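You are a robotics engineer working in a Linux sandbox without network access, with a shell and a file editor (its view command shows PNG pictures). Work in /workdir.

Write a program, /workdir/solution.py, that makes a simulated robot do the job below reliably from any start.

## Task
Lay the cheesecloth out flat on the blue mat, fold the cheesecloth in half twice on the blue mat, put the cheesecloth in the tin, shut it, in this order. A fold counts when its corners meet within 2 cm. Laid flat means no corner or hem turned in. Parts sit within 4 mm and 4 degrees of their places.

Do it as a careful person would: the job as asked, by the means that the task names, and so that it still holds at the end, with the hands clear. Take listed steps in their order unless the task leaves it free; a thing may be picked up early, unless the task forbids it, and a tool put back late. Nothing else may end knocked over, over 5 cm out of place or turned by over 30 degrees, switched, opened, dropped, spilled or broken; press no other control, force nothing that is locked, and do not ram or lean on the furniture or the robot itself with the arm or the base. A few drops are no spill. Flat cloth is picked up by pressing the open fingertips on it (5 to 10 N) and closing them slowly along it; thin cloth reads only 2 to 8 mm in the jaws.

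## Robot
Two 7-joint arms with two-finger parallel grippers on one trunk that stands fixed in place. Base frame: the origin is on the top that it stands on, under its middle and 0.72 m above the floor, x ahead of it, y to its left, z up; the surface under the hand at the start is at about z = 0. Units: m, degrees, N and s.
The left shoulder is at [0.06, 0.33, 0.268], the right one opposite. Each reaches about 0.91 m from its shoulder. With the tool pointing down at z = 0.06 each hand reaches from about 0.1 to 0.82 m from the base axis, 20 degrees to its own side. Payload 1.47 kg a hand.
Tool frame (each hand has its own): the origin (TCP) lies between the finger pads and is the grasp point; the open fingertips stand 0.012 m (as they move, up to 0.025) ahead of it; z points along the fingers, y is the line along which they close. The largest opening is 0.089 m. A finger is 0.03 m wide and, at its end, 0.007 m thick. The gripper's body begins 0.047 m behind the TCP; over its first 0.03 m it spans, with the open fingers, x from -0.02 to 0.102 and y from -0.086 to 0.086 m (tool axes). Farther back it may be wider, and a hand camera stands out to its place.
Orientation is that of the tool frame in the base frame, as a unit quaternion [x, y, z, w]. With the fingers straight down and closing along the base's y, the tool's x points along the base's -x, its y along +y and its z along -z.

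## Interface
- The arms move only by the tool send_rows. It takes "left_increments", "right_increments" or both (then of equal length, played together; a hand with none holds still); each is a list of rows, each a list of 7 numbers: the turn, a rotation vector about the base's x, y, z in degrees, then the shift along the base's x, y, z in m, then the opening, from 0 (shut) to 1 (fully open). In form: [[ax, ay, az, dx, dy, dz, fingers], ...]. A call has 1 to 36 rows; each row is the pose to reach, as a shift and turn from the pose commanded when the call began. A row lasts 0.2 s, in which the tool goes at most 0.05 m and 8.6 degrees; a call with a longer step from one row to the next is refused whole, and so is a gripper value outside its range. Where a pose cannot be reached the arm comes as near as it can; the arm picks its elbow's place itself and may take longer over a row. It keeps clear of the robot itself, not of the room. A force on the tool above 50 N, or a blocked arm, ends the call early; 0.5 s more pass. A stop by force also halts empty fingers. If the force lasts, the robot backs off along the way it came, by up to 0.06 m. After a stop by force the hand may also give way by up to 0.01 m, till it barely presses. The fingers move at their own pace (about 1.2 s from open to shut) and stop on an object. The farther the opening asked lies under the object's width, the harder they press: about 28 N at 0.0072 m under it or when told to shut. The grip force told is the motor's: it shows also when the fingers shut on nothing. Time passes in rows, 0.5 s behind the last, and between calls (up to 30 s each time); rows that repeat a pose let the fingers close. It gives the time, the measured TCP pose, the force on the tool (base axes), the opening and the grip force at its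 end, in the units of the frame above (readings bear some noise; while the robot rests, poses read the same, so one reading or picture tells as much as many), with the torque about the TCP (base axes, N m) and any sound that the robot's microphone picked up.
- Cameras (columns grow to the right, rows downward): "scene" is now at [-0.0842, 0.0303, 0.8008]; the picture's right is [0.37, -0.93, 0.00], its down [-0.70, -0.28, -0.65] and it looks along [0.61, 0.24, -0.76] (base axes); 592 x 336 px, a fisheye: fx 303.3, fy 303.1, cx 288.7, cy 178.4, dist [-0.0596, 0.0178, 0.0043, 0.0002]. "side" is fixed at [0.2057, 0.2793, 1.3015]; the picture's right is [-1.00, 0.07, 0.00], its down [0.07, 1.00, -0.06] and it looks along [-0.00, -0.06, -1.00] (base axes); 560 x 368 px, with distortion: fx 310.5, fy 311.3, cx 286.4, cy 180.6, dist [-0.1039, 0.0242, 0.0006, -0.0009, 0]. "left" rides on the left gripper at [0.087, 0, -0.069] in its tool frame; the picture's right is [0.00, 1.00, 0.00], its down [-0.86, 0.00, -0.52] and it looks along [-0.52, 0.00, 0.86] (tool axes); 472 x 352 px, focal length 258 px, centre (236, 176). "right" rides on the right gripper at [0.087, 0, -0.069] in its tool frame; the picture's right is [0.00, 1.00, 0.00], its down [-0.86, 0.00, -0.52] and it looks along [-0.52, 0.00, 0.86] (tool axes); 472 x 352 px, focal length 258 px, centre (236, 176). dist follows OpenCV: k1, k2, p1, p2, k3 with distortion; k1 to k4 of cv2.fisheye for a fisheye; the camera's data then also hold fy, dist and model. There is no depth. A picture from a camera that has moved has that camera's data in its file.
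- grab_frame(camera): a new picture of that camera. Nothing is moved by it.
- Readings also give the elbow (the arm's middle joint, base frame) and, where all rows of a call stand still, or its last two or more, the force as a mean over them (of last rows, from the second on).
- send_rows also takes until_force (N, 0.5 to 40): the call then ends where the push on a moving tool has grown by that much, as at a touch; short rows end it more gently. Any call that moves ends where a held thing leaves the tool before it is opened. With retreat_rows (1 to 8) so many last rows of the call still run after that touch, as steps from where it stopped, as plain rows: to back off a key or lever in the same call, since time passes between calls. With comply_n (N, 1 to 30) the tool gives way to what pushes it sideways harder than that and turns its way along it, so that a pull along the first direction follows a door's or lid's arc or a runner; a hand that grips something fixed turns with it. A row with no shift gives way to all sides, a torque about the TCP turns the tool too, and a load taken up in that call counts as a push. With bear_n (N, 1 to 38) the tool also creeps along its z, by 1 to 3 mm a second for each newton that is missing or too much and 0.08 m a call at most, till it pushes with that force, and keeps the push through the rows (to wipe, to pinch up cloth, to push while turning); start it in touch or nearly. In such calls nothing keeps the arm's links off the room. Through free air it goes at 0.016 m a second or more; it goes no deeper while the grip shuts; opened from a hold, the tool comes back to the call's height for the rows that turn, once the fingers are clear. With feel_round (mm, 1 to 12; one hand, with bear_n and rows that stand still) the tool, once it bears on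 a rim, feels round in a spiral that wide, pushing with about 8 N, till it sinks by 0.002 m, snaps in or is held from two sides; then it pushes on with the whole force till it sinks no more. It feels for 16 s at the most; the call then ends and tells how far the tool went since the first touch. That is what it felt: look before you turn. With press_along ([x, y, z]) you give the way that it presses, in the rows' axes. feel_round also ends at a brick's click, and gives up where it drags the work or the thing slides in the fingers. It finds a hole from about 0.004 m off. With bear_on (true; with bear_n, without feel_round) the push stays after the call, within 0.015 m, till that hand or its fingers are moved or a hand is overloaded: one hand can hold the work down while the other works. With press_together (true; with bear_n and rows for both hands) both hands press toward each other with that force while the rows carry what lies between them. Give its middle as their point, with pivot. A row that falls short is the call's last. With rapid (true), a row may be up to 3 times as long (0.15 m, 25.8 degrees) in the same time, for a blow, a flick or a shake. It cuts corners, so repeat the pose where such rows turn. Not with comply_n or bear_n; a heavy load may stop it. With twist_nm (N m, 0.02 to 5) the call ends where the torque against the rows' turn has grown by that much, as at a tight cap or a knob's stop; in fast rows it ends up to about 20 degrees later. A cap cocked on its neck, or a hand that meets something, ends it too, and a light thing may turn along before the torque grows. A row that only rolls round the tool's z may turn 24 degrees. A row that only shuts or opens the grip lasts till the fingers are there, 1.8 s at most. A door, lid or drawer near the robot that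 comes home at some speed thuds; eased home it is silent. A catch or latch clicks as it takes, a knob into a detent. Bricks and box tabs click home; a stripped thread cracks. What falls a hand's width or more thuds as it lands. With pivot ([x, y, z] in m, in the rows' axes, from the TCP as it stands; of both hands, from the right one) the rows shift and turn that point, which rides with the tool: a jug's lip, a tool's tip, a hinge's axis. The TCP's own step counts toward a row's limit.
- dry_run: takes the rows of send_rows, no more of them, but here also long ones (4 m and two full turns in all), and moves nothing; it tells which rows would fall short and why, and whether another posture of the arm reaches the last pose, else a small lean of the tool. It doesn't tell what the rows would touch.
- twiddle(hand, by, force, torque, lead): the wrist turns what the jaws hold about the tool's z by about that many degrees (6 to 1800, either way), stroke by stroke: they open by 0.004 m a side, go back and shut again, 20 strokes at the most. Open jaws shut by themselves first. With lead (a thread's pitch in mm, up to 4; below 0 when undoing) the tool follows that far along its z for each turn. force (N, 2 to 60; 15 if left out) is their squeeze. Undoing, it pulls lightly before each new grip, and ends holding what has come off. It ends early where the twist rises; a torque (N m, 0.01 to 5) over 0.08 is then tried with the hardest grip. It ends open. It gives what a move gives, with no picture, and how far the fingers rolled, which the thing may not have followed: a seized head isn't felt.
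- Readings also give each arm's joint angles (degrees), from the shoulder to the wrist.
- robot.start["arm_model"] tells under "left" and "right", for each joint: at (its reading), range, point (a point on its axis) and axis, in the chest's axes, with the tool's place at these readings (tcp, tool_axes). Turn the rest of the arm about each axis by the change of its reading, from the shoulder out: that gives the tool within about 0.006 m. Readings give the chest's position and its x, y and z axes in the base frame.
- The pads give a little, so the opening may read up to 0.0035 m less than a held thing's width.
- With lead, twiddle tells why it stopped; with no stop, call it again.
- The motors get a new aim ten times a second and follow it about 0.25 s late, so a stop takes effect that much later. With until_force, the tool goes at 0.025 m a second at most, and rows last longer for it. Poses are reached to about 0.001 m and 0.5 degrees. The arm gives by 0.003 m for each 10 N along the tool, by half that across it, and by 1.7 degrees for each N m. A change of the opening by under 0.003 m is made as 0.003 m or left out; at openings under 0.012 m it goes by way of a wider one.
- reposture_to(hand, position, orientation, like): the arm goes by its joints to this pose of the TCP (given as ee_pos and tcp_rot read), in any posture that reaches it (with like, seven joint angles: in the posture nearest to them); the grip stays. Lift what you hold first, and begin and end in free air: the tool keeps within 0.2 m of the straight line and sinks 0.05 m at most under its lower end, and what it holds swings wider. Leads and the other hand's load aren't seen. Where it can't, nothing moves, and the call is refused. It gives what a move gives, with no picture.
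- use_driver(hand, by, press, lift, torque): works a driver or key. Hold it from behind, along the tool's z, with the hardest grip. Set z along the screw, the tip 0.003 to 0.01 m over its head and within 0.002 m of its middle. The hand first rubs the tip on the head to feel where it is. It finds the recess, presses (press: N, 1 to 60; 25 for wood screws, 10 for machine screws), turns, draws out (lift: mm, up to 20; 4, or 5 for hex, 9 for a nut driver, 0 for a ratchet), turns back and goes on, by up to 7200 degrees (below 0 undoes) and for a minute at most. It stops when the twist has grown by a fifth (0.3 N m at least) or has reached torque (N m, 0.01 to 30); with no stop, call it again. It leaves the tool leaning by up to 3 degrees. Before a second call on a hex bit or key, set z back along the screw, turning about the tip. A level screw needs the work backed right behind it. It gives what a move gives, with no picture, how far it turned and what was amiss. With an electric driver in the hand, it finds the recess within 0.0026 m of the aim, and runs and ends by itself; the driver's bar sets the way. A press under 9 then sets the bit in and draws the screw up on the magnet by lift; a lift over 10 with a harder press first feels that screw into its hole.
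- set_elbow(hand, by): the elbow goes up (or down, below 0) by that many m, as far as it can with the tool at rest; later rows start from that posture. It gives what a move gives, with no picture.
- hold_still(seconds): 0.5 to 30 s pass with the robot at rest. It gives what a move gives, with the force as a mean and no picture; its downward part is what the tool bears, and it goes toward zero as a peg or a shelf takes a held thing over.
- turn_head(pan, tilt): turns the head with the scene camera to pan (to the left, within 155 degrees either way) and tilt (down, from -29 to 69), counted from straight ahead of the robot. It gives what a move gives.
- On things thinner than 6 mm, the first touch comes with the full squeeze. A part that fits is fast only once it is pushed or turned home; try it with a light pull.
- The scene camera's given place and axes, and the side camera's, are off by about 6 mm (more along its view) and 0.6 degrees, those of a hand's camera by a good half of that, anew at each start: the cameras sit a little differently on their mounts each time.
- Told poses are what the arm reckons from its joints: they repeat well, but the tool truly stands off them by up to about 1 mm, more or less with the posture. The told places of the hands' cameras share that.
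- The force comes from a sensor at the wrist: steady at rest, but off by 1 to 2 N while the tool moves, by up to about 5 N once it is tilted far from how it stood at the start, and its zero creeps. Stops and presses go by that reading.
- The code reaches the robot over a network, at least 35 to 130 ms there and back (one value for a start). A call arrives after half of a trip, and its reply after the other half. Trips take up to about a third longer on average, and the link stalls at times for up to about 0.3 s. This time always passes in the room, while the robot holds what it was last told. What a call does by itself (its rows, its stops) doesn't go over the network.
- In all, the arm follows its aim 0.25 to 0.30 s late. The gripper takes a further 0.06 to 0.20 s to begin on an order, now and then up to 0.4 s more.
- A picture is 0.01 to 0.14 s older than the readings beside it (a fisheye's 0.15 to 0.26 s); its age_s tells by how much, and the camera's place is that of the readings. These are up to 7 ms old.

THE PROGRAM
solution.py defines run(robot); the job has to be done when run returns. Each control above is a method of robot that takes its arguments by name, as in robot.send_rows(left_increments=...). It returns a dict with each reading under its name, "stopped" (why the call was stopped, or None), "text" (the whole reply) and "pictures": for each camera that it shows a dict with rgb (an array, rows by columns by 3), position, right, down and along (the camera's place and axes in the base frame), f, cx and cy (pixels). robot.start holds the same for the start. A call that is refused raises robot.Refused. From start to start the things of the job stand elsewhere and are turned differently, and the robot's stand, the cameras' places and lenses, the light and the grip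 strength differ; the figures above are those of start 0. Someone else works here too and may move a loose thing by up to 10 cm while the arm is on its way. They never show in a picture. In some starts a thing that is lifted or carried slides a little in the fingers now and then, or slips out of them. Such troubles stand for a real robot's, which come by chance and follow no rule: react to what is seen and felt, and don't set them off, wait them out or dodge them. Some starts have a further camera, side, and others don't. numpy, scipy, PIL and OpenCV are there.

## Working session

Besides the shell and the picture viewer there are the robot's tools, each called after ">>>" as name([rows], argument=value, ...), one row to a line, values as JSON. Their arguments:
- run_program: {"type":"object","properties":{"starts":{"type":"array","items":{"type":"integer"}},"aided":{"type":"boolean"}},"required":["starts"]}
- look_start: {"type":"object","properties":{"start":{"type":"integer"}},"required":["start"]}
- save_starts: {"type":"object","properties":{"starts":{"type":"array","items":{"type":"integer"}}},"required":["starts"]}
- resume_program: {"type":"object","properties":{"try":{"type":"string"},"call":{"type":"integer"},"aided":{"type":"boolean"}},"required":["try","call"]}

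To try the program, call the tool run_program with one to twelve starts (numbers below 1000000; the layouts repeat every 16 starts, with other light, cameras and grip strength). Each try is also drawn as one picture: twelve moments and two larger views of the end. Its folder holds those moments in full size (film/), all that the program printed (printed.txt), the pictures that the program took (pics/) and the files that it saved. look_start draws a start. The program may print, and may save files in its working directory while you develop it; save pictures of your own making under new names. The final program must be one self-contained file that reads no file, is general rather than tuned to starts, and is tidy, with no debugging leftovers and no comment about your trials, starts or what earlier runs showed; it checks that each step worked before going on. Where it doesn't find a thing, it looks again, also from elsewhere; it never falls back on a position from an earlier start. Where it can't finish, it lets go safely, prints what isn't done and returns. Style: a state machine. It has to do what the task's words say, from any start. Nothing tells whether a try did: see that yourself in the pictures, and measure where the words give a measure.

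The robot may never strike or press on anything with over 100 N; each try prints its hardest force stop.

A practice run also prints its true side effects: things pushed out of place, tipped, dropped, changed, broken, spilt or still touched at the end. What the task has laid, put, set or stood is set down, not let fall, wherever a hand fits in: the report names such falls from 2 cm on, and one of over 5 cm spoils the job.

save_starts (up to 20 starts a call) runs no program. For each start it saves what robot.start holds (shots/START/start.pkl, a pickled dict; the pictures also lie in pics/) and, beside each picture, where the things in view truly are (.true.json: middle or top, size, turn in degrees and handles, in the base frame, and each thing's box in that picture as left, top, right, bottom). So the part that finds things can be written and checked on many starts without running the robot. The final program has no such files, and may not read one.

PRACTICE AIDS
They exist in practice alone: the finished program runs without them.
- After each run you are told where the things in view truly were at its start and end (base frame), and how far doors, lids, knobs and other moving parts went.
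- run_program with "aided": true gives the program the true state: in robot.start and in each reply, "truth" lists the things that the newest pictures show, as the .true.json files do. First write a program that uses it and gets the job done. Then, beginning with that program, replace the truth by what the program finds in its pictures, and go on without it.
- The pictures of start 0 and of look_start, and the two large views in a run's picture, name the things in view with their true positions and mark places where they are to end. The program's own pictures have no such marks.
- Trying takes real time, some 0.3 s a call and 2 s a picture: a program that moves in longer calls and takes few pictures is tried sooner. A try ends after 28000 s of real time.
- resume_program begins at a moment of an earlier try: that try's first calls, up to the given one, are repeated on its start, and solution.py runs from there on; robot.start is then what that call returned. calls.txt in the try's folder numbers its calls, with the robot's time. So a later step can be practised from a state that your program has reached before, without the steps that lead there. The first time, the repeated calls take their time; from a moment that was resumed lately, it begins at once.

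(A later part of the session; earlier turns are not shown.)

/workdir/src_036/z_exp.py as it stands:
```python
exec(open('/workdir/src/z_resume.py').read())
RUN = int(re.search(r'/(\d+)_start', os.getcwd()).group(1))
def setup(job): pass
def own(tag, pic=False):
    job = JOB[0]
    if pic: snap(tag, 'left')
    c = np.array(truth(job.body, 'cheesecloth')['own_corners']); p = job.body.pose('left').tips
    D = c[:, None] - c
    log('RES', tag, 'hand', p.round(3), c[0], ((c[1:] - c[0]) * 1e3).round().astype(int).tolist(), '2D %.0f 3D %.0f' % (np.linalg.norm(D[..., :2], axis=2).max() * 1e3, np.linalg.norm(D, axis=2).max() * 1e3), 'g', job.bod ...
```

```bash
cd /workdir; cat src/z_dev.py src/x18.py; cat dev/res.sh; ls dev; ls runs | tail -20; diff src_034/d_job.py src_040/d_job.py
```

```text
import time, pickle, os, traceback, builtins, re, functools
np.set_printoptions(precision=4, suppress=True, linewidth=200)
T0 = time.time()
def log(*a):
    with open('log.txt', 'a') as F: builtins.print(*a, file=F)
def print(*a):
    log('PRINT', *a); builtins.print(*a)
def start_no(): return int(re.search(r'start(\d+)', os.getcwd()).group(1))
def truth(body, name, key=None):
    for t in body.now.get('truth') or []:
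        if t['name'] == name and (key is None or key in t): return t
STATE = ['']
_call = Body.call
_n = [0]
def call(self, control, **a):
    t = self.now['time']
    r = _call(self, control, **a)
    extra = [l[:200] for l in r['text'].split('\n') if l and not l.startswith(('time', 'left_', 'right_', 'chest', 'head', 'right joints', 'left joints', 'taken', 'hardest', 'stops so'))]
    who = '<'.join(f.name for f in traceback.extract_stack()[-2:-8:-1] if f.name not in ('play', '<module>', 'wrapped', 'run'))
    with open('moves.txt', 'a') as F:
        builtins.print(f"{self.now['time']:.1f} +{self.now['time']-t:.1f} {control} {who}", *[f"| {h[0]} {self.pose(h).tips} {self.pose(h).yaw:.0f} {self.pose(h).lean.round(0)} g{self.gap(h)*1e3:.1f} J{np.array(self.joints(h)).round(0).astype(int).tolist()} F{self.now[h+'_ft_force']}" for h in HANDS if h + '_increments' in a or a.get('hand') == h], *extra, file=F)
    if extra and control != 'dry_run' and 'as much as was asked' not in str(extra): log(f"{self.now['time']:.1f} note", extra)
    if control == 'grab_frame':
        _n[0] += 1
        job = JOB[0]
        extra = dict(mount=job.scene.mount.get(a['camera']), wood=job.scene.wood.get(a['camera']), edge_x=job.scene.edge_x, mat=(job.scene.mat_low, job.scene.mat_high))
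        pickle.dump((r['pictures'][a['camera']], {k: v for k, v in self.now.items() if k not in ('pictures', 'arm_model')}, extra), open(f"p{_n[0]:03d}_{STATE[0]}_{a['camera']}.pkl", 'wb'))
        c = truth(self, 'cheesecloth') or {}
        l, t = truth(self, 'tin lid') or {}, truth(self, 'tin', 'centre') or {}
        if STATE[0] in ('take_lid', 'shut', 'check_shut') or 'lid' in STATE[0]: log(f"{self.now['time']:.1f} pic {_n[0]} {STATE[0]} lid {l.get('centre')} {l.get('yaw')} {l.get('tilt')} tin {t.get('centre')} {t.get('yaw')}")
        elif STATE[0] != 'survey': log(f"{self.now['time']:.1f} pic {_n[0]} {STATE[0]} own {c.get('own_corners')} open {c.get('lies_open')} top {c.get('top_z')}")
    return r
Body.call = call
JOB = [None]
Corner.__repr__ = lambda s: f'C({s.tip} ang {s.angle:.0f} out {heading(s.out):.0f} run {s.runs[0]*1e3:.0f},{s.runs[1]*1e3:.0f} sc {s.score:.2f})'
Box.__repr__ = lambda s: f'B({s.middle} yaw {s.yaw:.1f} {s.length:.4f} x {s.width:.4f} top {s.top:.4f})'
def hook(cls, name, before=None, after=None):
    f = getattr(cls, name)
    @functools.wraps(f)
    def wrapped(self, *a, **k):
        if before: before(self, *a)
        r = f(self, *a, **k)
        if after: after(self, r, *a)
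        return r
    setattr(cls, name, wrapped)
def snap(tag, cam):
    s = STATE[0]; STATE[0] = tag; JOB[0].body.picture(cam); STATE[0] = s
for _name in ('survey assess take_heap draw_out take_trailing_corner halve take_side_corner lay mend fold_once fold_twice stow check_stowed fetch_back take_lid shut check_shut recover give_up').split():
    def _b(self, _name=_name): STATE[0] = _name; log(f"{self.body.now['time']:.1f} == {_name} (stage {self.stage}; call {len(open('moves.txt').readlines()) if os.path.exists('moves.txt') else 0})")
    if hasattr(Job, _name): hook(Job, _name, _b)
def _cloth(self, c, *a):
    if c is None: return log('     no cloth')
    b = c.box(); y = wrap(b.yaw, 90); tips = np.array([c.tip_toward(unit(y + t)) for t in (135, -135, -45, 45)])
    log(f'     {b} fill {c.area/b.length/b.width:.3f} sight {c.in_sight.mean():.2f} sides {np.linalg.norm(tips - np.roll(tips, 1, 0), axis=1).round(3)}')
    if JOB[0].stage == HEAP:
        for x in c.corners[:3]: log('    ', x)
hook(Scene, 'cloth', after=_cloth); hook(Scene, 'cloth_in_tin', after=_cloth)
hook(Scene, 'calibrate', after=lambda s, r, h, *a: log('     calib', h, r, (s.mount[h][:3] * 1e3).round(1), np.degrees(s.mount[h][3:]).round(2), 'wood', round(s.wood[h], 3), 'edge', s.edge_x))
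hook(Scene, 'spot_tin', after=lambda s, r, *a: log('     tin', r)); hook(Scene, 'spot_lid', after=lambda s, r, *a: log('     lid', r))
hook(Fingers, 'stretch', after=lambda s, r, *a: log(f'     span {r:.3f}'))
hook(Fingers, 'pinch', after=lambda s, r, spots: log('     pinch', {h: s.body.gap(h) for h in spots}))
hook(Fingers, 'scoop', after=lambda s, r, *a: [log('     scoop', s.body.gap(h), h, p.tips) for h, p in r.items()])
hook(Body, 'apart', after=lambda s, r, rows: (lambda m: m < 0.05 and log(f'     room {m:.3f}'))(min(l.room_to(r_) for l, r_ in zip(*(rows.get(h, [s.pose(h)] * len(next(iter(rows.values())))) for h in HANDS)))))
hook(Job, '__init__', after=lambda s, r, *a: (JOB.__setitem__(0, s), setup(s)))
_run = run
def run(robot):
    try: _run(robot)
    except Exception: log(traceback.format_exc()); print(traceback.format_exc()[-400:])
    print(STATE, round(time.time() - T0))
exec(open('/workdir/src/z_exp.py').read())
N = start_no()
PRESHIFT, PITCH, PACKET_TAKE = (0.0, 0.005)[N % 2], (-12, -35)[N // 2 % 2], (0.048, 0.056, 0.052)[N % 3]
def setup(job):
    log('RES', PRESHIFT, PITCH, PACKET_TAKE)
    rec = job.recover
    def recover():
        return None if time.time() - T0 > 1200 else rec()
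    job.recover = recover
    job.take_lid = lambda: None
def late(): return STATE[0] in ('fold_twice', 'stow')
hook(Job, 'fold_twice', before=lambda s: own('strip'), after=lambda s, r: (own('folded'), log('RES target', s.target)))
hook(Fingers, 'rub', after=lambda s, r, ways, a, b, *_: (late() or STATE[0] == 'mend') and own('rub ' + ''.join(h[0] for h in ways)))
hook(Fingers, 'carry', after=lambda s, r, *a: late() and own('carry'))
hook(Fingers, 'release', after=lambda s, r, *a: STATE[0] in ('fold_once', 'fold_twice', 'stow') and own('freed'))
hook(Fingers, 'shove', after=lambda s, r, *a: own('shoved'))
hook(Job, 'check_stowed', before=lambda s: own('stowed'))
hook(Cloth, 'crease', after=lambda s, r: log(f'     crease {r:.3f} blunt {length(s.bluntest()[1]):.3f}'))
for d in "$@"; do echo "=== $d"; grep -E "^RES|^PRINT [a-z_]+:" $d/log.txt | sed -E -e 's/hand \[[^]]*\] \[[^]]* (0\.[0-9]+) *\]/z\1/' -e 's/ -?[0-9.]+ \[[^]]*\]$//' -e 's/^RES //' -e 's/, /,/g' ; done
base.py
brief.sh
draw.py
e1.py
e2.py
e3.py
e4.py
e5.py
e6.py
e7.py
kin.py
lib.py
load.py
mock.py
mockx.py
mont.py
ov.py
res.sh
seq.py
t1.py
t10.py
t11.py
t12.py
t13.py
t14.py
t15.py
t16.py
t17.py
t18.py
t19.py
t2.py
t20.py
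t21.py
t22.py
t23.py
t24.py
t25.py
t26.py
t27.py
t3.py
t4.py
t5.py
t6.py
t7.py
t8.py
t9.py
vis.py
037_start188
037_start189
037_start190
037_start193
038_start183
039_start183
040_start183
041_start183
042_start159
042_start178
042_start181
042_start188
042_start192
042_start193
042_start195
042_start196
042_start198
042_start201
042_start205
042_start206
10c10,13
< TAKE = 0.04             # how much of a folded cloth's edge the jaws take in
---
> STRIP_TAKE = 0.04       # how much of the strip's end the jaws take in ...
> STRIP_SKEW = 20         # ... and by how many degrees the left ones close askew
> PACKET_TAKE = 0.048     # how much of the packet's corner they take in
> PRESS = 10              # the force that takes the curl out of an edge
17c20
<     and the heading in which the cloth leaves the hand."""
---
>     the heading in which the cloth leaves the hand, and whether that is surely at a corner."""
21a25
>     cornered: bool = False
28c32
<                    heading(way) + (90 if hem else -90), heading(-corner.out))
---
>                    heading(way) + (90 if hem else -90), heading(-corner.out), corner.score > 0.5)
36c40,41
<         self.twist = {}         # for a hand that holds cloth: its yaw less the heading in which the cloth leaves it
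---
>         self.twist = {}         # for a hand that holds cloth: its yaw less the heading in which the cloth leaves it ...
>         self.cornered = {}      # ... and whether it surely holds a corner
61,67c66,72
<     def rub(self, shifts, start, end, force, tilts=None):
<         """Bears on the cloth with the fingertips and changes their opening slowly, each hand shifting as given.
<         tilts gives, for an opening, by how many more degrees the fingertips are to point the way of the shift."""
<         shares = np.linspace(0, 1, max(4, round(abs(end - start) * 18)) + 1)
<         shares = [0, 0, *(s for s in shares if not 0 < start + (end - start) * s < 0.14), 1]
<         rows = {hand: [] for hand in shifts}
<         for hand, shift in shifts.items():
---
>     def rub(self, ways, start, end, force, tilt=lambda opening: 0):
>         """Bears on the cloth with the fingertips and changes their opening slowly. For each hand, ways points to the finger
>         that stays in place, if one does; tilt gives, for an opening, how many degrees the tool is to lean that way."""
>         openings = np.linspace(start, end, max(4, round(abs(end - start) * 18)) + 1)
>         openings = [start, start, *(o for o in openings if not 0 < o < 0.14), end]
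>         rows = {}
>         for hand, way in ways.items():
69,73c74,76
<             for share in shares:
<                 opening = start + (end - start) * share
<                 lean = here.lean + (tilts(opening) * direction(shift) if tilts else 0)
<                 rows[hand].append(Pose.tips_at(here.tips + np.r_[shift * share, 0], here.yaw, lean))
<         self.body.play(rows, dict.fromkeys(shifts, start + (end - start) * np.array(shares)), bear_n=force)
---
>             rows[hand] = [Pose.tips_at(here.tips + np.r_[way * (start - o) * JAW / 2, 0], here.yaw, here.lean + way * (tilt(o) - tilt(start)))
>                           for o in openings]
>         self.body.play(rows, dict.fromkeys(ways, np.array(openings)), bear_n=force)
79c82,83
<         self.twist.update({hand: poses[hand].yaw - spot.leaves for hand, spot in spots.items()})
---
>         for hand, spot in spots.items():
>             self.twist[hand], self.cornered[hand] = poses[hand].yaw - spot.leaves, spot.cornered
107c111,114
<         self.rub({hand: spot.way * wide * JAW / 2 for hand, spot in spots.items()}, wide, 0.0, 14, lambda o: tilt(o) - tilt(wide))
---
>         self.rub({hand: spot.way for hand, spot in spots.items()}, wide, 0.0, 14, tilt)
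>         if body.gap('left') > 0.0075:       # the edge has rolled up; room to spring back sets it free
>             self.rub({'left': first.way}, 0.0, 0.22, 14, tilt)
>             self.rub({'left': first.way}, 0.22, 0.0, 14, tilt)
116,117c123
<         cloth = self.scene.cloth('left', self.scene.camera('left'))
<         if all(map(self.holds, scooped)) and (cloth is None or ((scooped['left'].tips[:2] - cloth.edge) @ way).max() < -0.015):
---
>         if all(map(self.holds, scooped)) and not self.scene.cloth_beyond(self.scene.camera('left'), scooped['left'].tips[:2], -way):
131a138,152
>     def press(self, hand, pose):
>         """Sets the fingertips on a curled edge and keeps pressing on it."""
>         body = self.body
>         body.move({hand: [body.pose(hand).moved(0.03 * UP), pose.moved(0.03 * UP), pose]}, speed=0.1)
>         body.play({hand: [pose] * 6}, bear_n=PRESS, bear_on=True)
> 
>     def smooth(self, hand, pose, way):
>         """Flattens a curled corner: one fingertip pins the cloth at the pose, the other strokes out along a way and bears on the tips."""
>         body = self.body
>         body.move({hand: body.pose(hand).moved(0.04 * UP)})
>         body.move({hand: pose.moved(0.04 * UP)}, grips={hand: 0.0}, wait=2)
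>         body.move({hand: pose}, speed=0.05)
>         self.rub({hand: -way}, 0.0, 0.6, PRESS, lambda opening: np.interp(opening, [0.5, 0.6], [0, 6]))
>         body.withdraw([hand])
> 
209c230
<         scene.mat_low, scene.mat_high = scene.calibrate('left')
---
>         scene.calibrate('left')
238c259
<         return ((cloth.edge > self.scene.mat_low - 0.03) & (cloth.edge < self.scene.mat_high + 0.036)).all()
---
>         return ((cloth.edge > self.scene.mat_low - 0.02) & (cloth.edge < self.scene.mat_high + 0.025)).all()
251,254c272,274
<         neat = self.on_mat(cloth) and cloth.area > 0.92 * box.length * box.width
<         if self.stage == LAID and neat and box.width > CLOTH_SIDE - 0.02 and abs(wrap(box.yaw, 90)) < 20:
<             tips = self.square_tips()
<             if CLOTH_SIDE - np.linalg.norm(tips - np.roll(tips, 1, 0), axis=1).min() < 0.03:
---
>         if self.on_mat(cloth) and cloth.area > 0.92 * box.length * box.width and cloth.crease() < 0.05:
>             if box.width > CLOTH_SIDE - 0.02 and abs(wrap(box.yaw, 90)) < 20 and cloth.bluntness() < 0.018:
>                 self.stage = LAID
256,259c276,280
<         if self.stage == FOLDED_ONCE and neat and abs(box.length - CLOTH_SIDE) < 0.018 and -0.006 < box.width - CLOTH_SIDE / 2 < 0.017:
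<             return self.fold_twice
<         if self.stage == FOLDED_TWICE and neat and box.length < CLOTH_SIDE / 2 + 0.02 and box.width > CLOTH_SIDE / 2 - 0.012:
<             return self.stow
---
>             if self.stage == FOLDED_ONCE and abs(box.length - CLOTH_SIDE) < 0.018 and -0.006 < box.width - CLOTH_SIDE / 2 < 0.017:
>                 return self.fold_twice
>             if self.stage == FOLDED_TWICE and box.length < CLOTH_SIDE / 2 + 0.02 and box.width > CLOTH_SIDE / 2 - 0.012 \
>                     and cloth.crease() < 0.012:
>                 return self.stow
276,278c297,298
<         """Takes hold of the heap, by a corner if one shows."""
<         body, cloth = self.body, self.cloth
<         hand = 'left' if cloth.middle[1] > 0.12 else 'right'
---
>         """Takes hold of the heap, by a corner if one shows. After a miss it tries the next best spot."""
>         cloth = self.cloth
280,283c300,305
<         spots = [self.corner_spot(hand, corner) for corner in corners if corner.score > 0.05]
<         spots += [Spot((cloth.middle + 3 * cloth.tip_toward(unit(way))) / 4, unit(way), -180, way + 180) for way in (0, -90, 90, 180)]
<         spots = [s for s in spots if self.within_reach(hand, s.place)]
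<         if not spots:
---
>         spots = [{hand: self.corner_spot(hand, corner) for hand in HANDS} for corner in corners if corner.score > 0.05]
>         spots += [dict.fromkeys(HANDS, Spot((cloth.middle + 3 * cloth.tip_toward(unit(way))) / 4, unit(way), -180, way + 180))
>                   for way in (0, -90, 90, 180)]
>         options = [[(hand, spot[hand]) for hand in ('right', 'left') if self.within_reach(hand, spot[hand])] for spot in spots]
>         options = [hands[0] for hands in options if hands]
>         if not options:
285,287c307,310
<         body.park(OTHER[hand])
<         if not self.fingers.pinch({hand: spots[self.misses % len(spots)]}):
<             self.misses += 1
---
>         hand, spot = options[self.misses % len(options)]
>         self.misses += 1
>         self.body.park(OTHER[hand])
>         if not self.fingers.pinch({hand: spot}):
292,294c315,323
<     def within_reach(self, hand, place):
<         return (0.15 < place[0] < self.scene.edge_x - 0.012 and place[1] < self.scene.mat_high[1] - 0.02
<                 and 0.17 < length(place - SHOULDER[hand]) < 0.74 and length(place - SHOULDER[OTHER[hand]]) > 0.2)
---
>     def within_reach(self, hand, spot):
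>         place = spot.place
>         if not (0.15 < place[0] < self.scene.edge_x - 0.012 and place[1] < self.scene.mat_high[1] - 0.02
>                 and 0.22 < length(place - SHOULDER[hand]) < 0.74 and length(place - SHOULDER[OTHER[hand]]) > 0.2):
>             return False
>         try:
>             return self.body.easy(hand, self.fingers.pinch_pose(hand, spot).moved(0.05 * UP), 0.2)
>         except Setback:
>             return False
321c350
<         """Takes that corner too. Unless the hands then hold the ends of a diagonal, the first one lets go."""
---
>         """Takes that corner too. Unless the hands then hold the ends of a diagonal, the one with the poorer hold lets go."""
332c361,363
<         if fingers.stretch(0.42 - span) > DIAGONAL_SPAN and abs(wrap(fingers.twist['right'] - 135)) < 30:
---
>         span = fingers.stretch(0.42 - span)
>         right_suits = abs(wrap(fingers.twist['right'] - 135)) < 30
>         if right_suits and span > DIAGONAL_SPAN:
334,335c365,366
<         self.holder, self.handovers = second, self.handovers + 1
<         if self.handovers > 4:
---
>         self.handovers += 1
>         if self.handovers > 6:
337,338c368,371
<         fingers.let_go([first])
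<         body.park(first)
---
>         keep_right = right_suits and fingers.cornered['right'] and span > CLOTH_SIDE - 0.01 and self.handovers % 3
>         self.holder = 'right' if keep_right else second
>         fingers.let_go([OTHER[self.holder]])
>         body.park(OTHER[self.holder])
367,368c400,404
<         y, drop = scene.mat_low[1] + 0.175, CLOTH_SIDE - 0.02
<         end, beyond = scene.mat_high[0] - 0.022 - drop, scene.edge_x + 0.04
---
>         foot, drop, beyond = SHOULDER['left'], CLOTH_SIDE - 0.02, scene.edge_x + 0.04
>         end, y = max(scene.mat_high[0] - 0.022 - drop, foot[0] + 0.08), scene.mat_low[1] + 0.175
>         beside_foot = math.sqrt(max(0, 0.104 ** 2 - (end - foot[0]) ** 2))
>         if abs(y + HEM_SPAN / 2 - foot[1]) < beside_foot:
>             y = foot[1] + beside_foot - HEM_SPAN / 2
379,380d414
<         ends = {'left': max(end, SHOULDER['left'][0] + 0.102), 'right': max(end, SHOULDER['left'][0] + 0.09)}
< 
382,385c416
<             return {h: body.eased(h, [x[h] if isinstance(x, dict) else x, y + sign * span / 2, z], yaws[h], ahead) for h, sign in SIDES.items()}
< 
<         def short_of(distance, z):
<             return at({h: ends[h] + distance for h in HANDS}, z)
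---
>             return fingers.abreast(x, y, z, span, yaws, ahead)
388,390c419,423
<         fingers.carry(at(scene.edge_x - 0.07, 0.11), short_of(0.08, 0.045), short_of(0.02, 0.028), speed=0.12)
<         fingers.carry(short_of(0.0, MAT_TOP + 0.006), speed=0.05)
<         fingers.rub({h: unit(90) * sign * PINCH * JAW / 2 for h, sign in SIDES.items()}, 0.0, PINCH, 3)
---
>         fingers.carry(at(scene.edge_x - 0.07, 0.11), at(end + 0.08, 0.045), at(end + 0.02, 0.028), speed=0.12)
>         fingers.carry({h: pose.moved(0.014 * math.sin(math.radians(length(pose.lean))) * UP)
>                        for h, pose in at(end, MAT_TOP + 0.006).items()}, speed=0.05)
>         self.stage, self.cloth_at = LAID, np.array([end + drop / 2, y])
>         fingers.rub({h: unit(-90 * sign) for h, sign in SIDES.items()}, 0.0, PINCH, 3)
392d424
<         self.stage, self.cloth_at = LAID, np.array([ends['left'] + drop / 2, y])
401c433
<         middles = {h: tips[far] + direction(tips[near] - tips[far]) * 0.144 for h, near, far in (('left', 0, 3), ('right', 1, 2))}
---
>         middles = {h: tips[far] + direction(tips[near] - tips[far]) * 0.146 for h, near, far in (('left', 0, 3), ('right', 1, 2))}
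409c441
<         x, middle_x = min(scene.mat_high[0], 0.47) + 0.06, max(tips[:, 0].mean(), 0.3)
---
>         x, middle_x = min(scene.mat_high[0], 0.47) + 0.05, max(tips[:, 0].mean(), 0.3)
411,412c443,444
<         fingers.carry(fingers.abreast(middle_x, y, 0.16, CLOTH_SIDE - 0.03, yaws, ahead), speed=0.12)
<         span = fingers.stretch(0.05) - 0.008
---
>         fingers.carry(fingers.abreast(middle_x, y, 0.16, CLOTH_SIDE - 0.05, yaws, ahead), speed=0.12)
>         span = fingers.stretch(0.06) - 0.008
425c457
<         ahead = unit(heading(along) - 90)
---
>         ahead, askew = unit(heading(along) - 90), unit(heading(along) + STRIP_SKEW)
427c459,460
<         far, near = self.cloth.by_corner(right_end, -along, ahead, 0.017), self.cloth.by_corner(right_end, -along, -ahead, 0.012)
---
>         far, near = (self.cloth.by_corner(right_end, -along, side, 0.012) for side in (ahead, -ahead))
>         target = self.cloth.by_corner(left_end, along, ahead, 0.009)
429c462
<         down = fingers.scoop({'left': Spot(far, along, -180, 90), 'right': Spot(near, along, 0, 90)}, 2, TAKE, {'right': 14 * ahead})
---
>         down = fingers.scoop({'left': Spot(far, askew, -180, 90), 'right': Spot(near, along, 0, 90)}, 2, STRIP_TAKE, {'right': 14 * ahead})
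431c464,465
<         start, beside = down['left'].tips[:2], (down['right'].tips - down['left'].tips)[:2] @ ahead * ahead
---
>         start, beside = down['left'].tips[:2], ((down['right'].tips - down['left'].tips)[:2] @ ahead + 0.006) * ahead
>         onward = unit(heading(along) - STRIP_SKEW)
435c469
<             poses = {'left': Pose.tips_at([*place, z], down['left'].yaw, left_pitch * along - 4 * ahead),
---
>             poses = {'left': Pose.tips_at([*place, z], down['left'].yaw - 2 * STRIP_SKEW, left_pitch * onward - 4 * ahead),
439,441c473,475
<         self.stage, target = FOLDED_TWICE, self.cloth.by_corner(left_end, along, ahead, 0.015)
<         self.cloth_at = target - 0.075 * along - 0.06 * ahead
<         fingers.carry(at((start + target - TAKE * along) / 2, 0.085, -10, 8), at(target - (TAKE + 0.05) * along, 0.07, -12, 12), speed=0.1)
---
>         self.stage, self.cloth_at = FOLDED_TWICE, target - 0.075 * along - 0.06 * ahead
>         landing = target - STRIP_TAKE * onward
>         fingers.carry(at((start + landing) / 2, 0.085, -10, 8), at(landing - 0.05 * along, 0.07, -12, 12), speed=0.1)
443,445c477,480
<         if cloth and length(cloth.by_corner(target, along, ahead, 0.015) - target) < 0.02:
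<             target = cloth.by_corner(target, along, ahead, 0.015)
<         landing, openings = target - (TAKE + 0.002) * along, np.array([0.12, 0.24, 0.36, 0.45, 0.45])
---
>         seen = cloth.by_corner(target, along, ahead, 0.009) if cloth else target
>         if length(seen - target) < 0.02:
>             target = seen
>         landing, openings = target - (STRIP_TAKE + 0.001) * onward, np.array([0.15, 0.3, 0.45, 0.45])
448,449c483,489
<         body.move(at(target + 0.012 * along, 0.012, 4, 22, 0.45), speed=0.04)
<         body.move(at(target + 0.006 * along, 0.06, 0, 22, 0.45))
---
> 
>         # One hand pins the flap while the other strokes its curled end flat.
>         body.move({'right': body.pose('right').moved(-0.02 * UP)}, speed=0.025, until_force=3)
>         body.move({'left': [at(p, 0.0095, 5, 0, 0.45)['left'] for p in (landing, target + 0.008 * onward)]}, speed=0.04)
>         fingers.press('left', at(target - 0.008 * onward, 0.011, 5, 0, 0.45)['left'])
>         body.move({'right': [at(p, 0.011, 4, 22, 0.45)['right'] for p in (landing, landing + (STRIP_TAKE + 0.006) * along)]}, speed=0.04)
>         body.move({h: body.pose(h).moved(0.05 * UP) for h in HANDS})
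458,460c498,500
<         tin = self.tin = scene.find_tin(self.tin)
<         out, drop = unit(wrap(box.yaw, 90) + 45), CLOTH_SIDE / math.sqrt(2) + 0.005 - TAKE
<         down = fingers.scoop({'left': Spot(self.cloth.rim(box.corner_toward(out), out), -out, -225, heading(-out))}, 4, TAKE)
---
>         self.tin = scene.find_tin(self.tin)
>         out, drop = unit(wrap(box.yaw, 90) + 45), CLOTH_SIDE / math.sqrt(2) + 0.005 - PACKET_TAKE
>         down = fingers.scoop({'left': Spot(self.cloth.rim(box.corner_toward(out), out), -out, -225, heading(-out))}, 4, PACKET_TAKE)
462c502,503
<         here, diagonal = down['left'], unit(tin.yaw + 45)
---
>         here = down['left']
>         fingers.carry({'left': body.eased('left', [*(here.tips[:2] - out * 0.1), drop + 0.08], here.yaw)}, speed=0.1)
464,476c505,522
<         def raised(back, z):
<             return {'left': body.eased('left', [*(here.tips[:2] - out * back), z], here.yaw)}
< 
<         def over_tin(offset, z):
<             return {'left': body.eased('left', [*(tin.middle + diagonal * offset), z], here.yaw + wrap(heading(diagonal) - heading(out)), spare=0.4)}
< 
<         fingers.carry(raised(0.1, drop + 0.08), speed=0.1)
<         fingers.carry(over_tin(-0.1, drop + 0.08), speed=0.12, wait=3)
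<         scene.camera('left')
<         fingers.carry(over_tin(-0.1, drop + 0.025), over_tin(-0.06, drop - 0.025), over_tin(0.025, 0.075), over_tin(0.06, 0.04),
<                       over_tin(0.072, 0.014), speed=0.08, wait=1)
<         fingers.unscoop(['left'], diagonal, 0.3)
<         body.withdraw(['left'])
---
>         def over_tin(offset, z, lean, aside=0.0):
>             diagonal, yaw = unit(self.tin.yaw + 45), here.yaw + wrap(self.tin.yaw + 45 - heading(out))
>             place = self.tin.middle + diagonal * offset + unit(yaw) * aside
>             return {'left': body.eased('left', [*place, z], yaw, lean=-lean * diagonal, spare=0.4)}
> 
>         for aside in (0.03, 0.0, 0.06, 0.03):
>             fingers.carry(over_tin(-0.05, drop + 0.1, 0, aside), speed=0.12, wait=1)
>             last, self.tin = self.tin, scene.follow_tin(scene.camera('left'), self.tin) or self.tin
>             if self.tin is not last and length(self.tin.middle - last.middle) < 0.01:
>                 break
>         else:
>             raise Setback('the tin is not in sight')
>         end, diagonal = 0.095 - PACKET_TAKE, unit(self.tin.yaw + 45)
>         fingers.carry(over_tin(-0.095, drop + 0.08, 25), speed=0.12, wait=3)
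>         fingers.carry(*(over_tin(offset, z, 25) for offset, z in ((-0.095, drop + 0.025), (-0.06, drop - 0.025), (end - 0.047, 0.075),
>                                                                   (end - 0.012, 0.04), (end, 0.016))), speed=0.08)
>         fingers.unscoop(['left'], diagonal, 0.27)
>         fingers.smooth('left', over_tin(end - 0.014, 0.013, -3)['left'], diagonal)
481,484c527,530
<         tin = self.tin = scene.find_tin(self.tin)
<         cloth = scene.cloth_in_tin(scene.camera('left'), tin)
<         inside = cloth and np.abs((cloth.edge - tin.middle) @ np.array([unit(tin.yaw), unit(tin.yaw + 90)]).T).max() < TIN_SIDE / 2
<         if not inside:
---
>         self.tin = scene.find_tin(self.tin)
>         cloth = scene.cloth_in_tin(scene.camera('left'), self.tin)
>         box = cloth and cloth.box()
>         if not cloth or cloth.area < 0.9 * box.length * box.width or box.width < CLOTH_SIDE / 2 - 0.02 or cloth.crease() > 0.02:
525,528c571,574
<         if length(lid.middle - self.tin.middle) > TIN_SIDE:
<             lid.top = LID_TOP
<             self.lid_place = Box(lid.middle, yaw, LID_SIDE, LID_SIDE, LID_TOP)
<         self.lid_hold = body.pose('left').tips[2] - lid.top, pose.lean @ unit(yaw)
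---
>         self.lid_hold = body.pose('left').tips[2] - (lid.top if self.covers(lid) else LID_TOP), pose.lean @ unit(yaw)
>         if self.covers(lid):
>             raise Setback('the lid has to be put on anew')
>         self.lid_place = replace(lid, yaw=yaw)
530a577,579
>     def covers(self, lid):
>         return self.lid_place is not None and length(lid.middle - self.tin.middle) < TIN_SIDE - 0.02
> 
537,538c586,587
<         """Takes the lid over the tin's rim to a place and lowers it till it touches."""
<         body, here, high = self.body, self.body.pose('left'), LID_SHUT + 0.04
---
>         """Takes the lid over the tin's rim to a place and lowers it till it touches; tells whether it got as low as it should."""
>         body, here, high = self.body, self.body.pose('left'), LID_SHUT + 0.035
544a594
>         return body.pose('left').tips[2] - self.lid_hold[0] < top + 0.005
554c604,606
<         self.carry_lid(tin.middle, yaw, LID_SHUT)
---
>         if not self.carry_lid(tin.middle, yaw, LID_SHUT):
>             raise Setback('the lid does not go down over the rim')
>         self.lid = replace(self.lid, middle=tin.middle)
559,561c611,615
<         lid = self.lid = self.scene.find_lid(self.tin)
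<         if length(lid.middle - self.tin.middle) > 0.005 or abs(wrap(lid.yaw - self.tin.yaw, 90)) > 3 or lid.top > LID_SHUT + 0.006:
<             raise Setback('the lid does not sit on the tin')
---
>         lid = self.lid = self.scene.find_lid(self.lid)
>         if not self.covers(lid):
>             return self.check_stowed
>         if length(lid.middle - self.tin.middle) > 0.005 or abs(wrap(lid.yaw - self.tin.yaw, 90)) > 3 or lid.top > LID_SHUT + 0.007:
>             return self.take_lid
593a648,666
>     def free_hands_plainly(self):
>         """The last resort, which no limit of the arms' postures bars: over the table, down to a touch, open, and up."""
>         body = self.body
>         for hand in HANDS:
>             if self.fingers.holds(hand):
>                 here = body.pose(hand)
>                 over = here.moved([min(0, self.scene.edge_x - 0.1 - here.tips[0]), 0, 0])
>                 body.play(body.route({hand: [over, over.moved((0.015 - here.tips[2]) * UP)]}, 0.1, 38), until_force=6)
>                 body.set_grips({hand: 0.45})
>         self.lid_hold = None
>         body.play(body.route({h: body.pose(h).moved(max(0, 0.15 - body.pose(h).tips[2]) * UP) for h in HANDS}, 0.15, 38))
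> 
>     def clear(self):
>         try:
>             self.free_hands()
>         except Setback as setback:
>             print(f'free_hands: {setback}')
>             self.free_hands_plainly()
> 
595c668
<         self.free_hands()
---
>         self.clear()
598,601c671
<         if self.stage < STOWED:
<             return self.assess
<         covered = self.lid is not None and length(self.lid.middle - self.tin.middle) < TIN_SIDE
<         return self.take_lid if covered else self.check_stowed
---
>         return self.assess if self.stage < STOWED else self.check_shut
604,608d673
<         try:
<             self.free_hands()
<         except Setback as setback:
<             print(f'give_up: {setback}')
<             self.body.set_grips(dict.fromkeys(HANDS, 0.5))
609a675,676
>         with suppress(Setback):
>             self.clear()
```

```bash
cd /workdir; sed -n '/def fold_twice/,/def check_stowed/p' src_034/d_job.py; sed -n '/def unscoop/,/def let_go/p' src_034/d_job.py; echo ------040; sed -n '/def fold_twice/,/def check_stowed/p' src_040/d_job.py; cat src/z_exp.py; cat dev/t24.py | head -60
```

```text
    def fold_twice(self):
        """Turns the strip's right end over onto its left end, the left hand at its far corner and the right hand at its near one.
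        The hands lean apart, which keeps the arms clear of each other."""
        body, fingers, scene, box = self.body, self.fingers, self.scene, self.cloth.box()
        along = unit(90 + wrap(box.yaw - 90, 180))
        ahead = unit(heading(along) - 90)
        right_end, left_end = self.cloth.rim(box.middle, -along), self.cloth.rim(box.middle, along)
        far, near = self.cloth.by_corner(right_end, -along, ahead, 0.017), self.cloth.by_corner(right_end, -along, -ahead, 0.012)
        body.go('left', body.eased('left', [*(far + 0.2 * along), 0.1], -180))
        down = fingers.scoop({'left': Spot(far, along, -180, 90), 'right': Spot(near, along, 0, 90)}, 2, TAKE, {'right': 14 * ahead})
        fingers.check_layers(down, along)
        start, beside = down['left'].tips[:2], (down['right'].tips - down['left'].tips)[:2] @ ahead * ahead

        def at(place, z, left_pitch, right_pitch, opening=0.0):
            """Both hands, with the left one's right fingertip at the place."""
            poses = {'left': Pose.tips_at([*place, z], down['left'].yaw, left_pitch * along - 4 * ahead),
                     'right': Pose.tips_at([*(place + beside), z + 0.005], down['right'].yaw, right_pitch * along + 13 * ahead)}
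            return {h: pose.moved(pose.rot.apply([0, -SIDES[h] * opening * JAW / 2, 0])) for h, pose in poses.items()}

        self.stage, target = FOLDED_TWICE, self.cloth.by_corner(left_end, along, ahead, 0.015)
        self.cloth_at = target - 0.075 * along - 0.06 * ahead
        fingers.carry(at((start + target - TAKE * along) / 2, 0.085, -10, 8), at(target - (TAKE + 0.05) * along, 0.07, -12, 12), speed=0.1)
        cloth = scene.cloth('left', scene.camera('left'))
        if cloth and length(cloth.by_corner(target, along, ahead, 0.015) - target) < 0.02:
            target = cloth.by_corner(target, along, ahead, 0.015)
        landing, openings = target - (TAKE + 0.002) * along, np.array([0.12, 0.24, 0.36, 0.45, 0.45])
        fingers.carry(at(landing - 0.01 * along, 0.04, -8, 14), at(landing, 0.014, 0, 15), speed=0.08, wait=1)
        body.play({h: [at(landing, 0.014, 9 * o, 15 + 11 * o, o)[h] for o in openings] for h in HANDS}, dict.fromkeys(HANDS, openings))
        body.move(at(target + 0.012 * along, 0.012, 4, 22, 0.45), speed=0.04)
        body.move(at(target + 0.006 * along, 0.06, 0, 22, 0.45))
        body.move({'right': body.pose('right').moved([0, -0.25, 0.04])}, may_lean=True)
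        return self.assess

    # ---- the tin

    def stow(self):
        """Takes the packet by its four loose corners, so that none can shift, and lays it down along the tin's diagonal."""
        body, fingers, scene, box = self.body, self.fingers, self.scene, self.cloth.box()
        tin = self.tin = scene.find_tin(self.tin)
        out, drop = unit(wrap(box.yaw, 90) + 45), CLOTH_SIDE / math.sqrt(2) + 0.005 - TAKE
        down = fingers.scoop({'left': Spot(self.cloth.rim(box.corner_toward(out), out), -out, -225, heading(-out))}, 4, TAKE)
        fingers.check_layers(down, -out)
        here, diagonal = down['left'], unit(tin.yaw + 45)

        def raised(back, z):
            return {'left': body.eased('left', [*(here.tips[:2] - out * back), z], here.yaw)}

        def over_tin(offset, z):
            return {'left': body.eased('left', [*(tin.middle + diagonal * offset), z], here.yaw + wrap(heading(diagonal) - heading(out)), spare=0.4)}

        fingers.carry(raised(0.1, drop + 0.08), speed=0.1)
        fingers.carry(over_tin(-0.1, drop + 0.08), speed=0.12, wait=3)
        scene.camera('left')
        fingers.carry(over_tin(-0.1, drop + 0.025), over_tin(-0.06, drop - 0.025), over_tin(0.025, 0.075), over_tin(0.06, 0.04),
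                      over_tin(0.072, 0.014), speed=0.08, wait=1)
        fingers.unscoop(['left'], diagonal, 0.3)
        body.withdraw(['left'])
        return self.check_stowed

    def check_stowed(self):
    def unscoop(self, hands, outward, opening=0.45):
        """Lets a scooped edge go: the inner finger stays, and the outer one makes room for the edge to spring back."""
        shares, rows = np.array([0.25, 0.5, 0.75, 1, 1, 1]), {}
        for hand in hands:
            here = self.body.pose(hand)
            shift = np.r_[outward, abs(math.sin(math.radians(here.lean @ outward)))] * opening * JAW / 2
            rows[hand] = [here.moved(shift * share) for share in shares]
        self.body.play(rows, dict.fromkeys(hands, shares * opening))

    def yaw_for(self, hand, leaves, *places):
        """The yaw at which the cloth leaves a hand with that heading, as far as the wrist allows at all the places."""
        bearings = [azimuth(hand, place) for place in places]
        low, high = max(bearings) - 335, min(bearings) - 25
        return float(np.clip((low + high) / 2 + wrap(leaves + self.twist[hand] - (low + high) / 2), low, high))

    def abreast(self, x, y, z, span, yaws, way=None):
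        """Poses for both hands, side by side."""
        return {h: self.body.eased(h, [x, y + sign * span / 2, z], yaws[h], way) for h, sign in SIDES.items()}

    def carry(self, *stages, **options):
        self.body.move({hand: [stage[hand] for stage in stages] for hand in stages[0]}, may_lean=True, **options)
        self.check_hold(stages[0])

    def stretch(self, most):
        """Draws the hands apart till the cloth between them is taut; gives their distance."""
        body = self.body
        here = {hand: body.pose(hand) for hand in HANDS}
        way = direction(here['left'].tips - here['right'].tips)
        body.move({h: here[h].moved(sign * way * most / 2) for h, sign in SIDES.items()}, speed=0.025, may_lean=True, until_force=2.5)
        self.check_hold(HANDS)
        return length(body.pose('left').tips - body.pose('right').tips)

    def let_go(self, hands, opening=0.55, toward=(0, 0)):
------040
    def fold_twice(self):
        """Turns the strip's right end over onto its left end, the left hand at its far corner and the right hand at its near one.
        The hands lean apart, which keeps the arms clear of each other."""
        body, fingers, scene, box = self.body, self.fingers, self.scene, self.cloth.box()
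        along = unit(90 + wrap(box.yaw - 90, 180))
        ahead, askew = unit(heading(along) - 90), unit(heading(along) + STRIP_SKEW)
        right_end, left_end = self.cloth.rim(box.middle, -along), self.cloth.rim(box.middle, along)
        far, near = (self.cloth.by_corner(right_end, -along, side, 0.012) for side in (ahead, -ahead))
        target = self.cloth.by_corner(left_end, along, ahead, 0.009)
        body.go('left', body.eased('left', [*(far + 0.2 * along), 0.1], -180))
        down = fingers.scoop({'left': Spot(far, askew, -180, 90), 'right': Spot(near, along, 0, 90)}, 2, STRIP_TAKE, {'right': 14 * ahead})
        fingers.check_layers(down, along)
        start, beside = down['left'].tips[:2], ((down['right'].tips - down['left'].tips)[:2] @ ahead + 0.006) * ahead
        onward = unit(heading(along) - STRIP_SKEW)

        def at(place, z, left_pitch, right_pitch, opening=0.0):
            """Both hands, with the left one's right fingertip at the place."""
            poses = {'left': Pose.tips_at([*place, z], down['left'].yaw - 2 * STRIP_SKEW, left_pitch * onward - 4 * ahead),
                     'right': Pose.tips_at([*(place + beside), z + 0.005], down['right'].yaw, right_pitch * along + 13 * ahead)}
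            return {h: pose.moved(pose.rot.apply([0, -SIDES[h] * opening * JAW / 2, 0])) for h, pose in poses.items()}

        self.stage, self.cloth_at = FOLDED_TWICE, target - 0.075 * along - 0.06 * ahead
        landing = target - STRIP_TAKE * onward
        fingers.carry(at((start + landing) / 2, 0.085, -10, 8), at(landing - 0.05 * along, 0.07, -12, 12), speed=0.1)
        cloth = scene.cloth('left', scene.camera('left'))
        seen = cloth.by_corner(target, along, ahead, 0.009) if cloth else target
        if length(seen - target) < 0.02:
            target = seen
        landing, openings = target - (STRIP_TAKE + 0.001) * onward, np.array([0.15, 0.3, 0.45, 0.45])
        fingers.carry(at(landing - 0.01 * along, 0.04, -8, 14), at(landing, 0.014, 0, 15), speed=0.08, wait=1)
        body.play({h: [at(landing, 0.014, 9 * o, 15 + 11 * o, o)[h] for o in openings] for h in HANDS}, dict.fromkeys(HANDS, openings))

        # One hand pins the flap while the other strokes its curled end flat.
        body.move({'right': body.pose('right').moved(-0.02 * UP)}, speed=0.025, until_force=3)
        body.move({'left': [at(p, 0.0095, 5, 0, 0.45)['left'] for p in (landing, target + 0.008 * onward)]}, speed=0.04)
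        fingers.press('left', at(target - 0.008 * onward, 0.011, 5, 0, 0.45)['left'])
        body.move({'right': [at(p, 0.011, 4, 22, 0.45)['right'] for p in (landing, landing + (STRIP_TAKE + 0.006) * along)]}, speed=0.04)
        body.move({h: body.pose(h).moved(0.05 * UP) for h in HANDS})
        body.move({'right': body.pose('right').moved([0, -0.25, 0.04])}, may_lean=True)
        return self.assess

    # ---- the tin

    def stow(self):
        """Takes the packet by its four loose corners, so that none can shift, and lays it down along the tin's diagonal."""
        body, fingers, scene, box = self.body, self.fingers, self.scene, self.cloth.box()
        self.tin = scene.find_tin(self.tin)
        out, drop = unit(wrap(box.yaw, 90) + 45), CLOTH_SIDE / math.sqrt(2) + 0.005 - PACKET_TAKE
        down = fingers.scoop({'left': Spot(self.cloth.rim(box.corner_toward(out), out), -out, -225, heading(-out))}, 4, PACKET_TAKE)
        fingers.check_layers(down, -out)
        here = down['left']
        fingers.carry({'left': body.eased('left', [*(here.tips[:2] - out * 0.1), drop + 0.08], here.yaw)}, speed=0.1)

        def over_tin(offset, z, lean, aside=0.0):
            diagonal, yaw = unit(self.tin.yaw + 45), here.yaw + wrap(self.tin.yaw + 45 - heading(out))
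            place = self.tin.middle + diagonal * offset + unit(yaw) * aside
            return {'left': body.eased('left', [*place, z], yaw, lean=-lean * diagonal, spare=0.4)}

        for aside in (0.03, 0.0, 0.06, 0.03):
            fingers.carry(over_tin(-0.05, drop + 0.1, 0, aside), speed=0.12, wait=1)
            last, self.tin = self.tin, scene.follow_tin(scene.camera('left'), self.tin) or self.tin
            if self.tin is not last and length(self.tin.middle - last.middle) < 0.01:
                break
        else:
            raise Setback('the tin is not in sight')
        end, diagonal = 0.095 - PACKET_TAKE, unit(self.tin.yaw + 45)
        fingers.carry(over_tin(-0.095, drop + 0.08, 25), speed=0.12, wait=3)
        fingers.carry(*(over_tin(offset, z, 25) for offset, z in ((-0.095, drop + 0.025), (-0.06, drop - 0.025), (end - 0.047, 0.075),
                                                                  (end - 0.012, 0.04), (end, 0.016))), speed=0.08)
        fingers.unscoop(['left'], diagonal, 0.27)
        fingers.smooth('left', over_tin(end - 0.014, 0.013, -3)['left'], diagonal)
        return self.check_stowed

    def check_stowed(self):
exec(open('/workdir/src/z_resume.py').read())
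RUN = int(os.environ.get('RUNV') or re.search(r'/(\d+)_start', os.getcwd()).group(1))
def setup(job): pass
def own(tag, pic=False):
    job = JOB[0]
    if pic: snap(tag, 'left')
    c = np.array(truth(job.body, 'cheesecloth')['own_corners']); p = job.body.pose('left').tips
    D = c[:, None] - c
    log('RES', tag, 'hand', p.round(3), c[0], ((c[1:] - c[0]) * 1e3).round().astype(int).tolist(), '2D %.0f 3D %.0f' % (np.linalg.norm(D[..., :2], axis=2).max() * 1e3, np.linalg.norm(D, axis=2).max() * 1e3), 'g', job.body.gap('left'), job.body.gap('right'), job.body.now['left_ft_force'][2], job.body.now['left_ft_torque'])
from load import *
for d in sorted(sum((glob.glob(f'/workdir/runs/{g}') for g in sys.argv[1:]),[])):
    L=open(d+'/log.txt').read().split('\n'); out=[]
    ow=lambda l: np.array(eval(re.search(r'own (\[\[.*\]\])',l).group(1)))
    for tag,pat in (('== fold_twice','assess own ['),('== check_stowed','check_stowed own [')):
        i=[k for k,l in enumerate(L) if tag in l]
        k=i and [k for k in range(i[0],len(L)) if pat in L[k]]
        if k:
            c=ow(L[k[0]]); D=c[:,None]-c
            out.append('%-44s 2D %3.0f 3D %3.0f'%(str(((c[1:]-c[0])*1e3).round().astype(int).tolist()).replace(' ',''),np.linalg.norm(D[...,:2],axis=2).max()*1e3,np.linalg.norm(D,axis=2).max()*1e3))
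    print(d[14:],' | '.join(out))
```

```bash
cd /workdir; cat shots/0/pics/*scene.true.json 2>/dev/null | head -150; ls shots | head; ls runs/042_start159; nproc
```

```text
{"time_s": 0.0, "things": [{"name": "cheesecloth", "centre": [0.357, -0.159, 0.017], "corners": [[0.277, -0.201, 0.006], [0.436, -0.227, 0.013], [0.497, -0.163, 0.002], [0.316, -0.063, 0.001]], "top_z": 0.051, "own_corners": [[0.275, -0.187, 0.003], [0.284, -0.099, 0.001], [0.316, -0.063, 0.001], [0.497, -0.163, 0.002]], "lies_open": 0.32, "box": [366, 232, 430, 301]}, {"name": "blue mat", "top": [0.325, 0.2, 0.003], "size": [0.4, 0.38], "yaw": 90.0}, {"name": "tin", "top": [0.402, 0.54, 0.004], "size": [0.208, 0.208], "yaw": 90.0}, {"name": "tin lid", "centre": [0.073, 0.624, 0.02], "size": [0.224, 0.224, 0.04], "yaw": 43.0, "tilt": 0, "foot_top_z": [0.0, 0.04], "box": [97, 221, 164, 303]}]}0
1
10
100
101
102
103
104
105
106
calls.txt
film
film.png
log.txt
moves.txt
p001_survey_right.pkl
p002_survey_right.pkl
p003_survey_right.pkl
p004_survey_right.pkl
p005_survey_left.pkl
p006_survey_left.pkl
p007_survey_left.pkl
p008_survey_left.pkl
p009_assess_right.pkl
p010_take_trailing_corner_left.pkl
p011_take_trailing_corner_left.pkl
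p012_take_trailing_corner_left.pkl
p013_take_trailing_corner_left.pkl
p014_take_trailing_corner_left.pkl
p015_take_trailing_corner_right.pkl
p016_take_side_corner_left.pkl
p017_assess_right.pkl
p018_assess_left.pkl
p019_fold_twice_left.pkl
p020_fold_twice_left.pkl
p021_fold_twice_left.pkl
p022_assess_left.pkl
pics
printed.txt
solution.py
2
```

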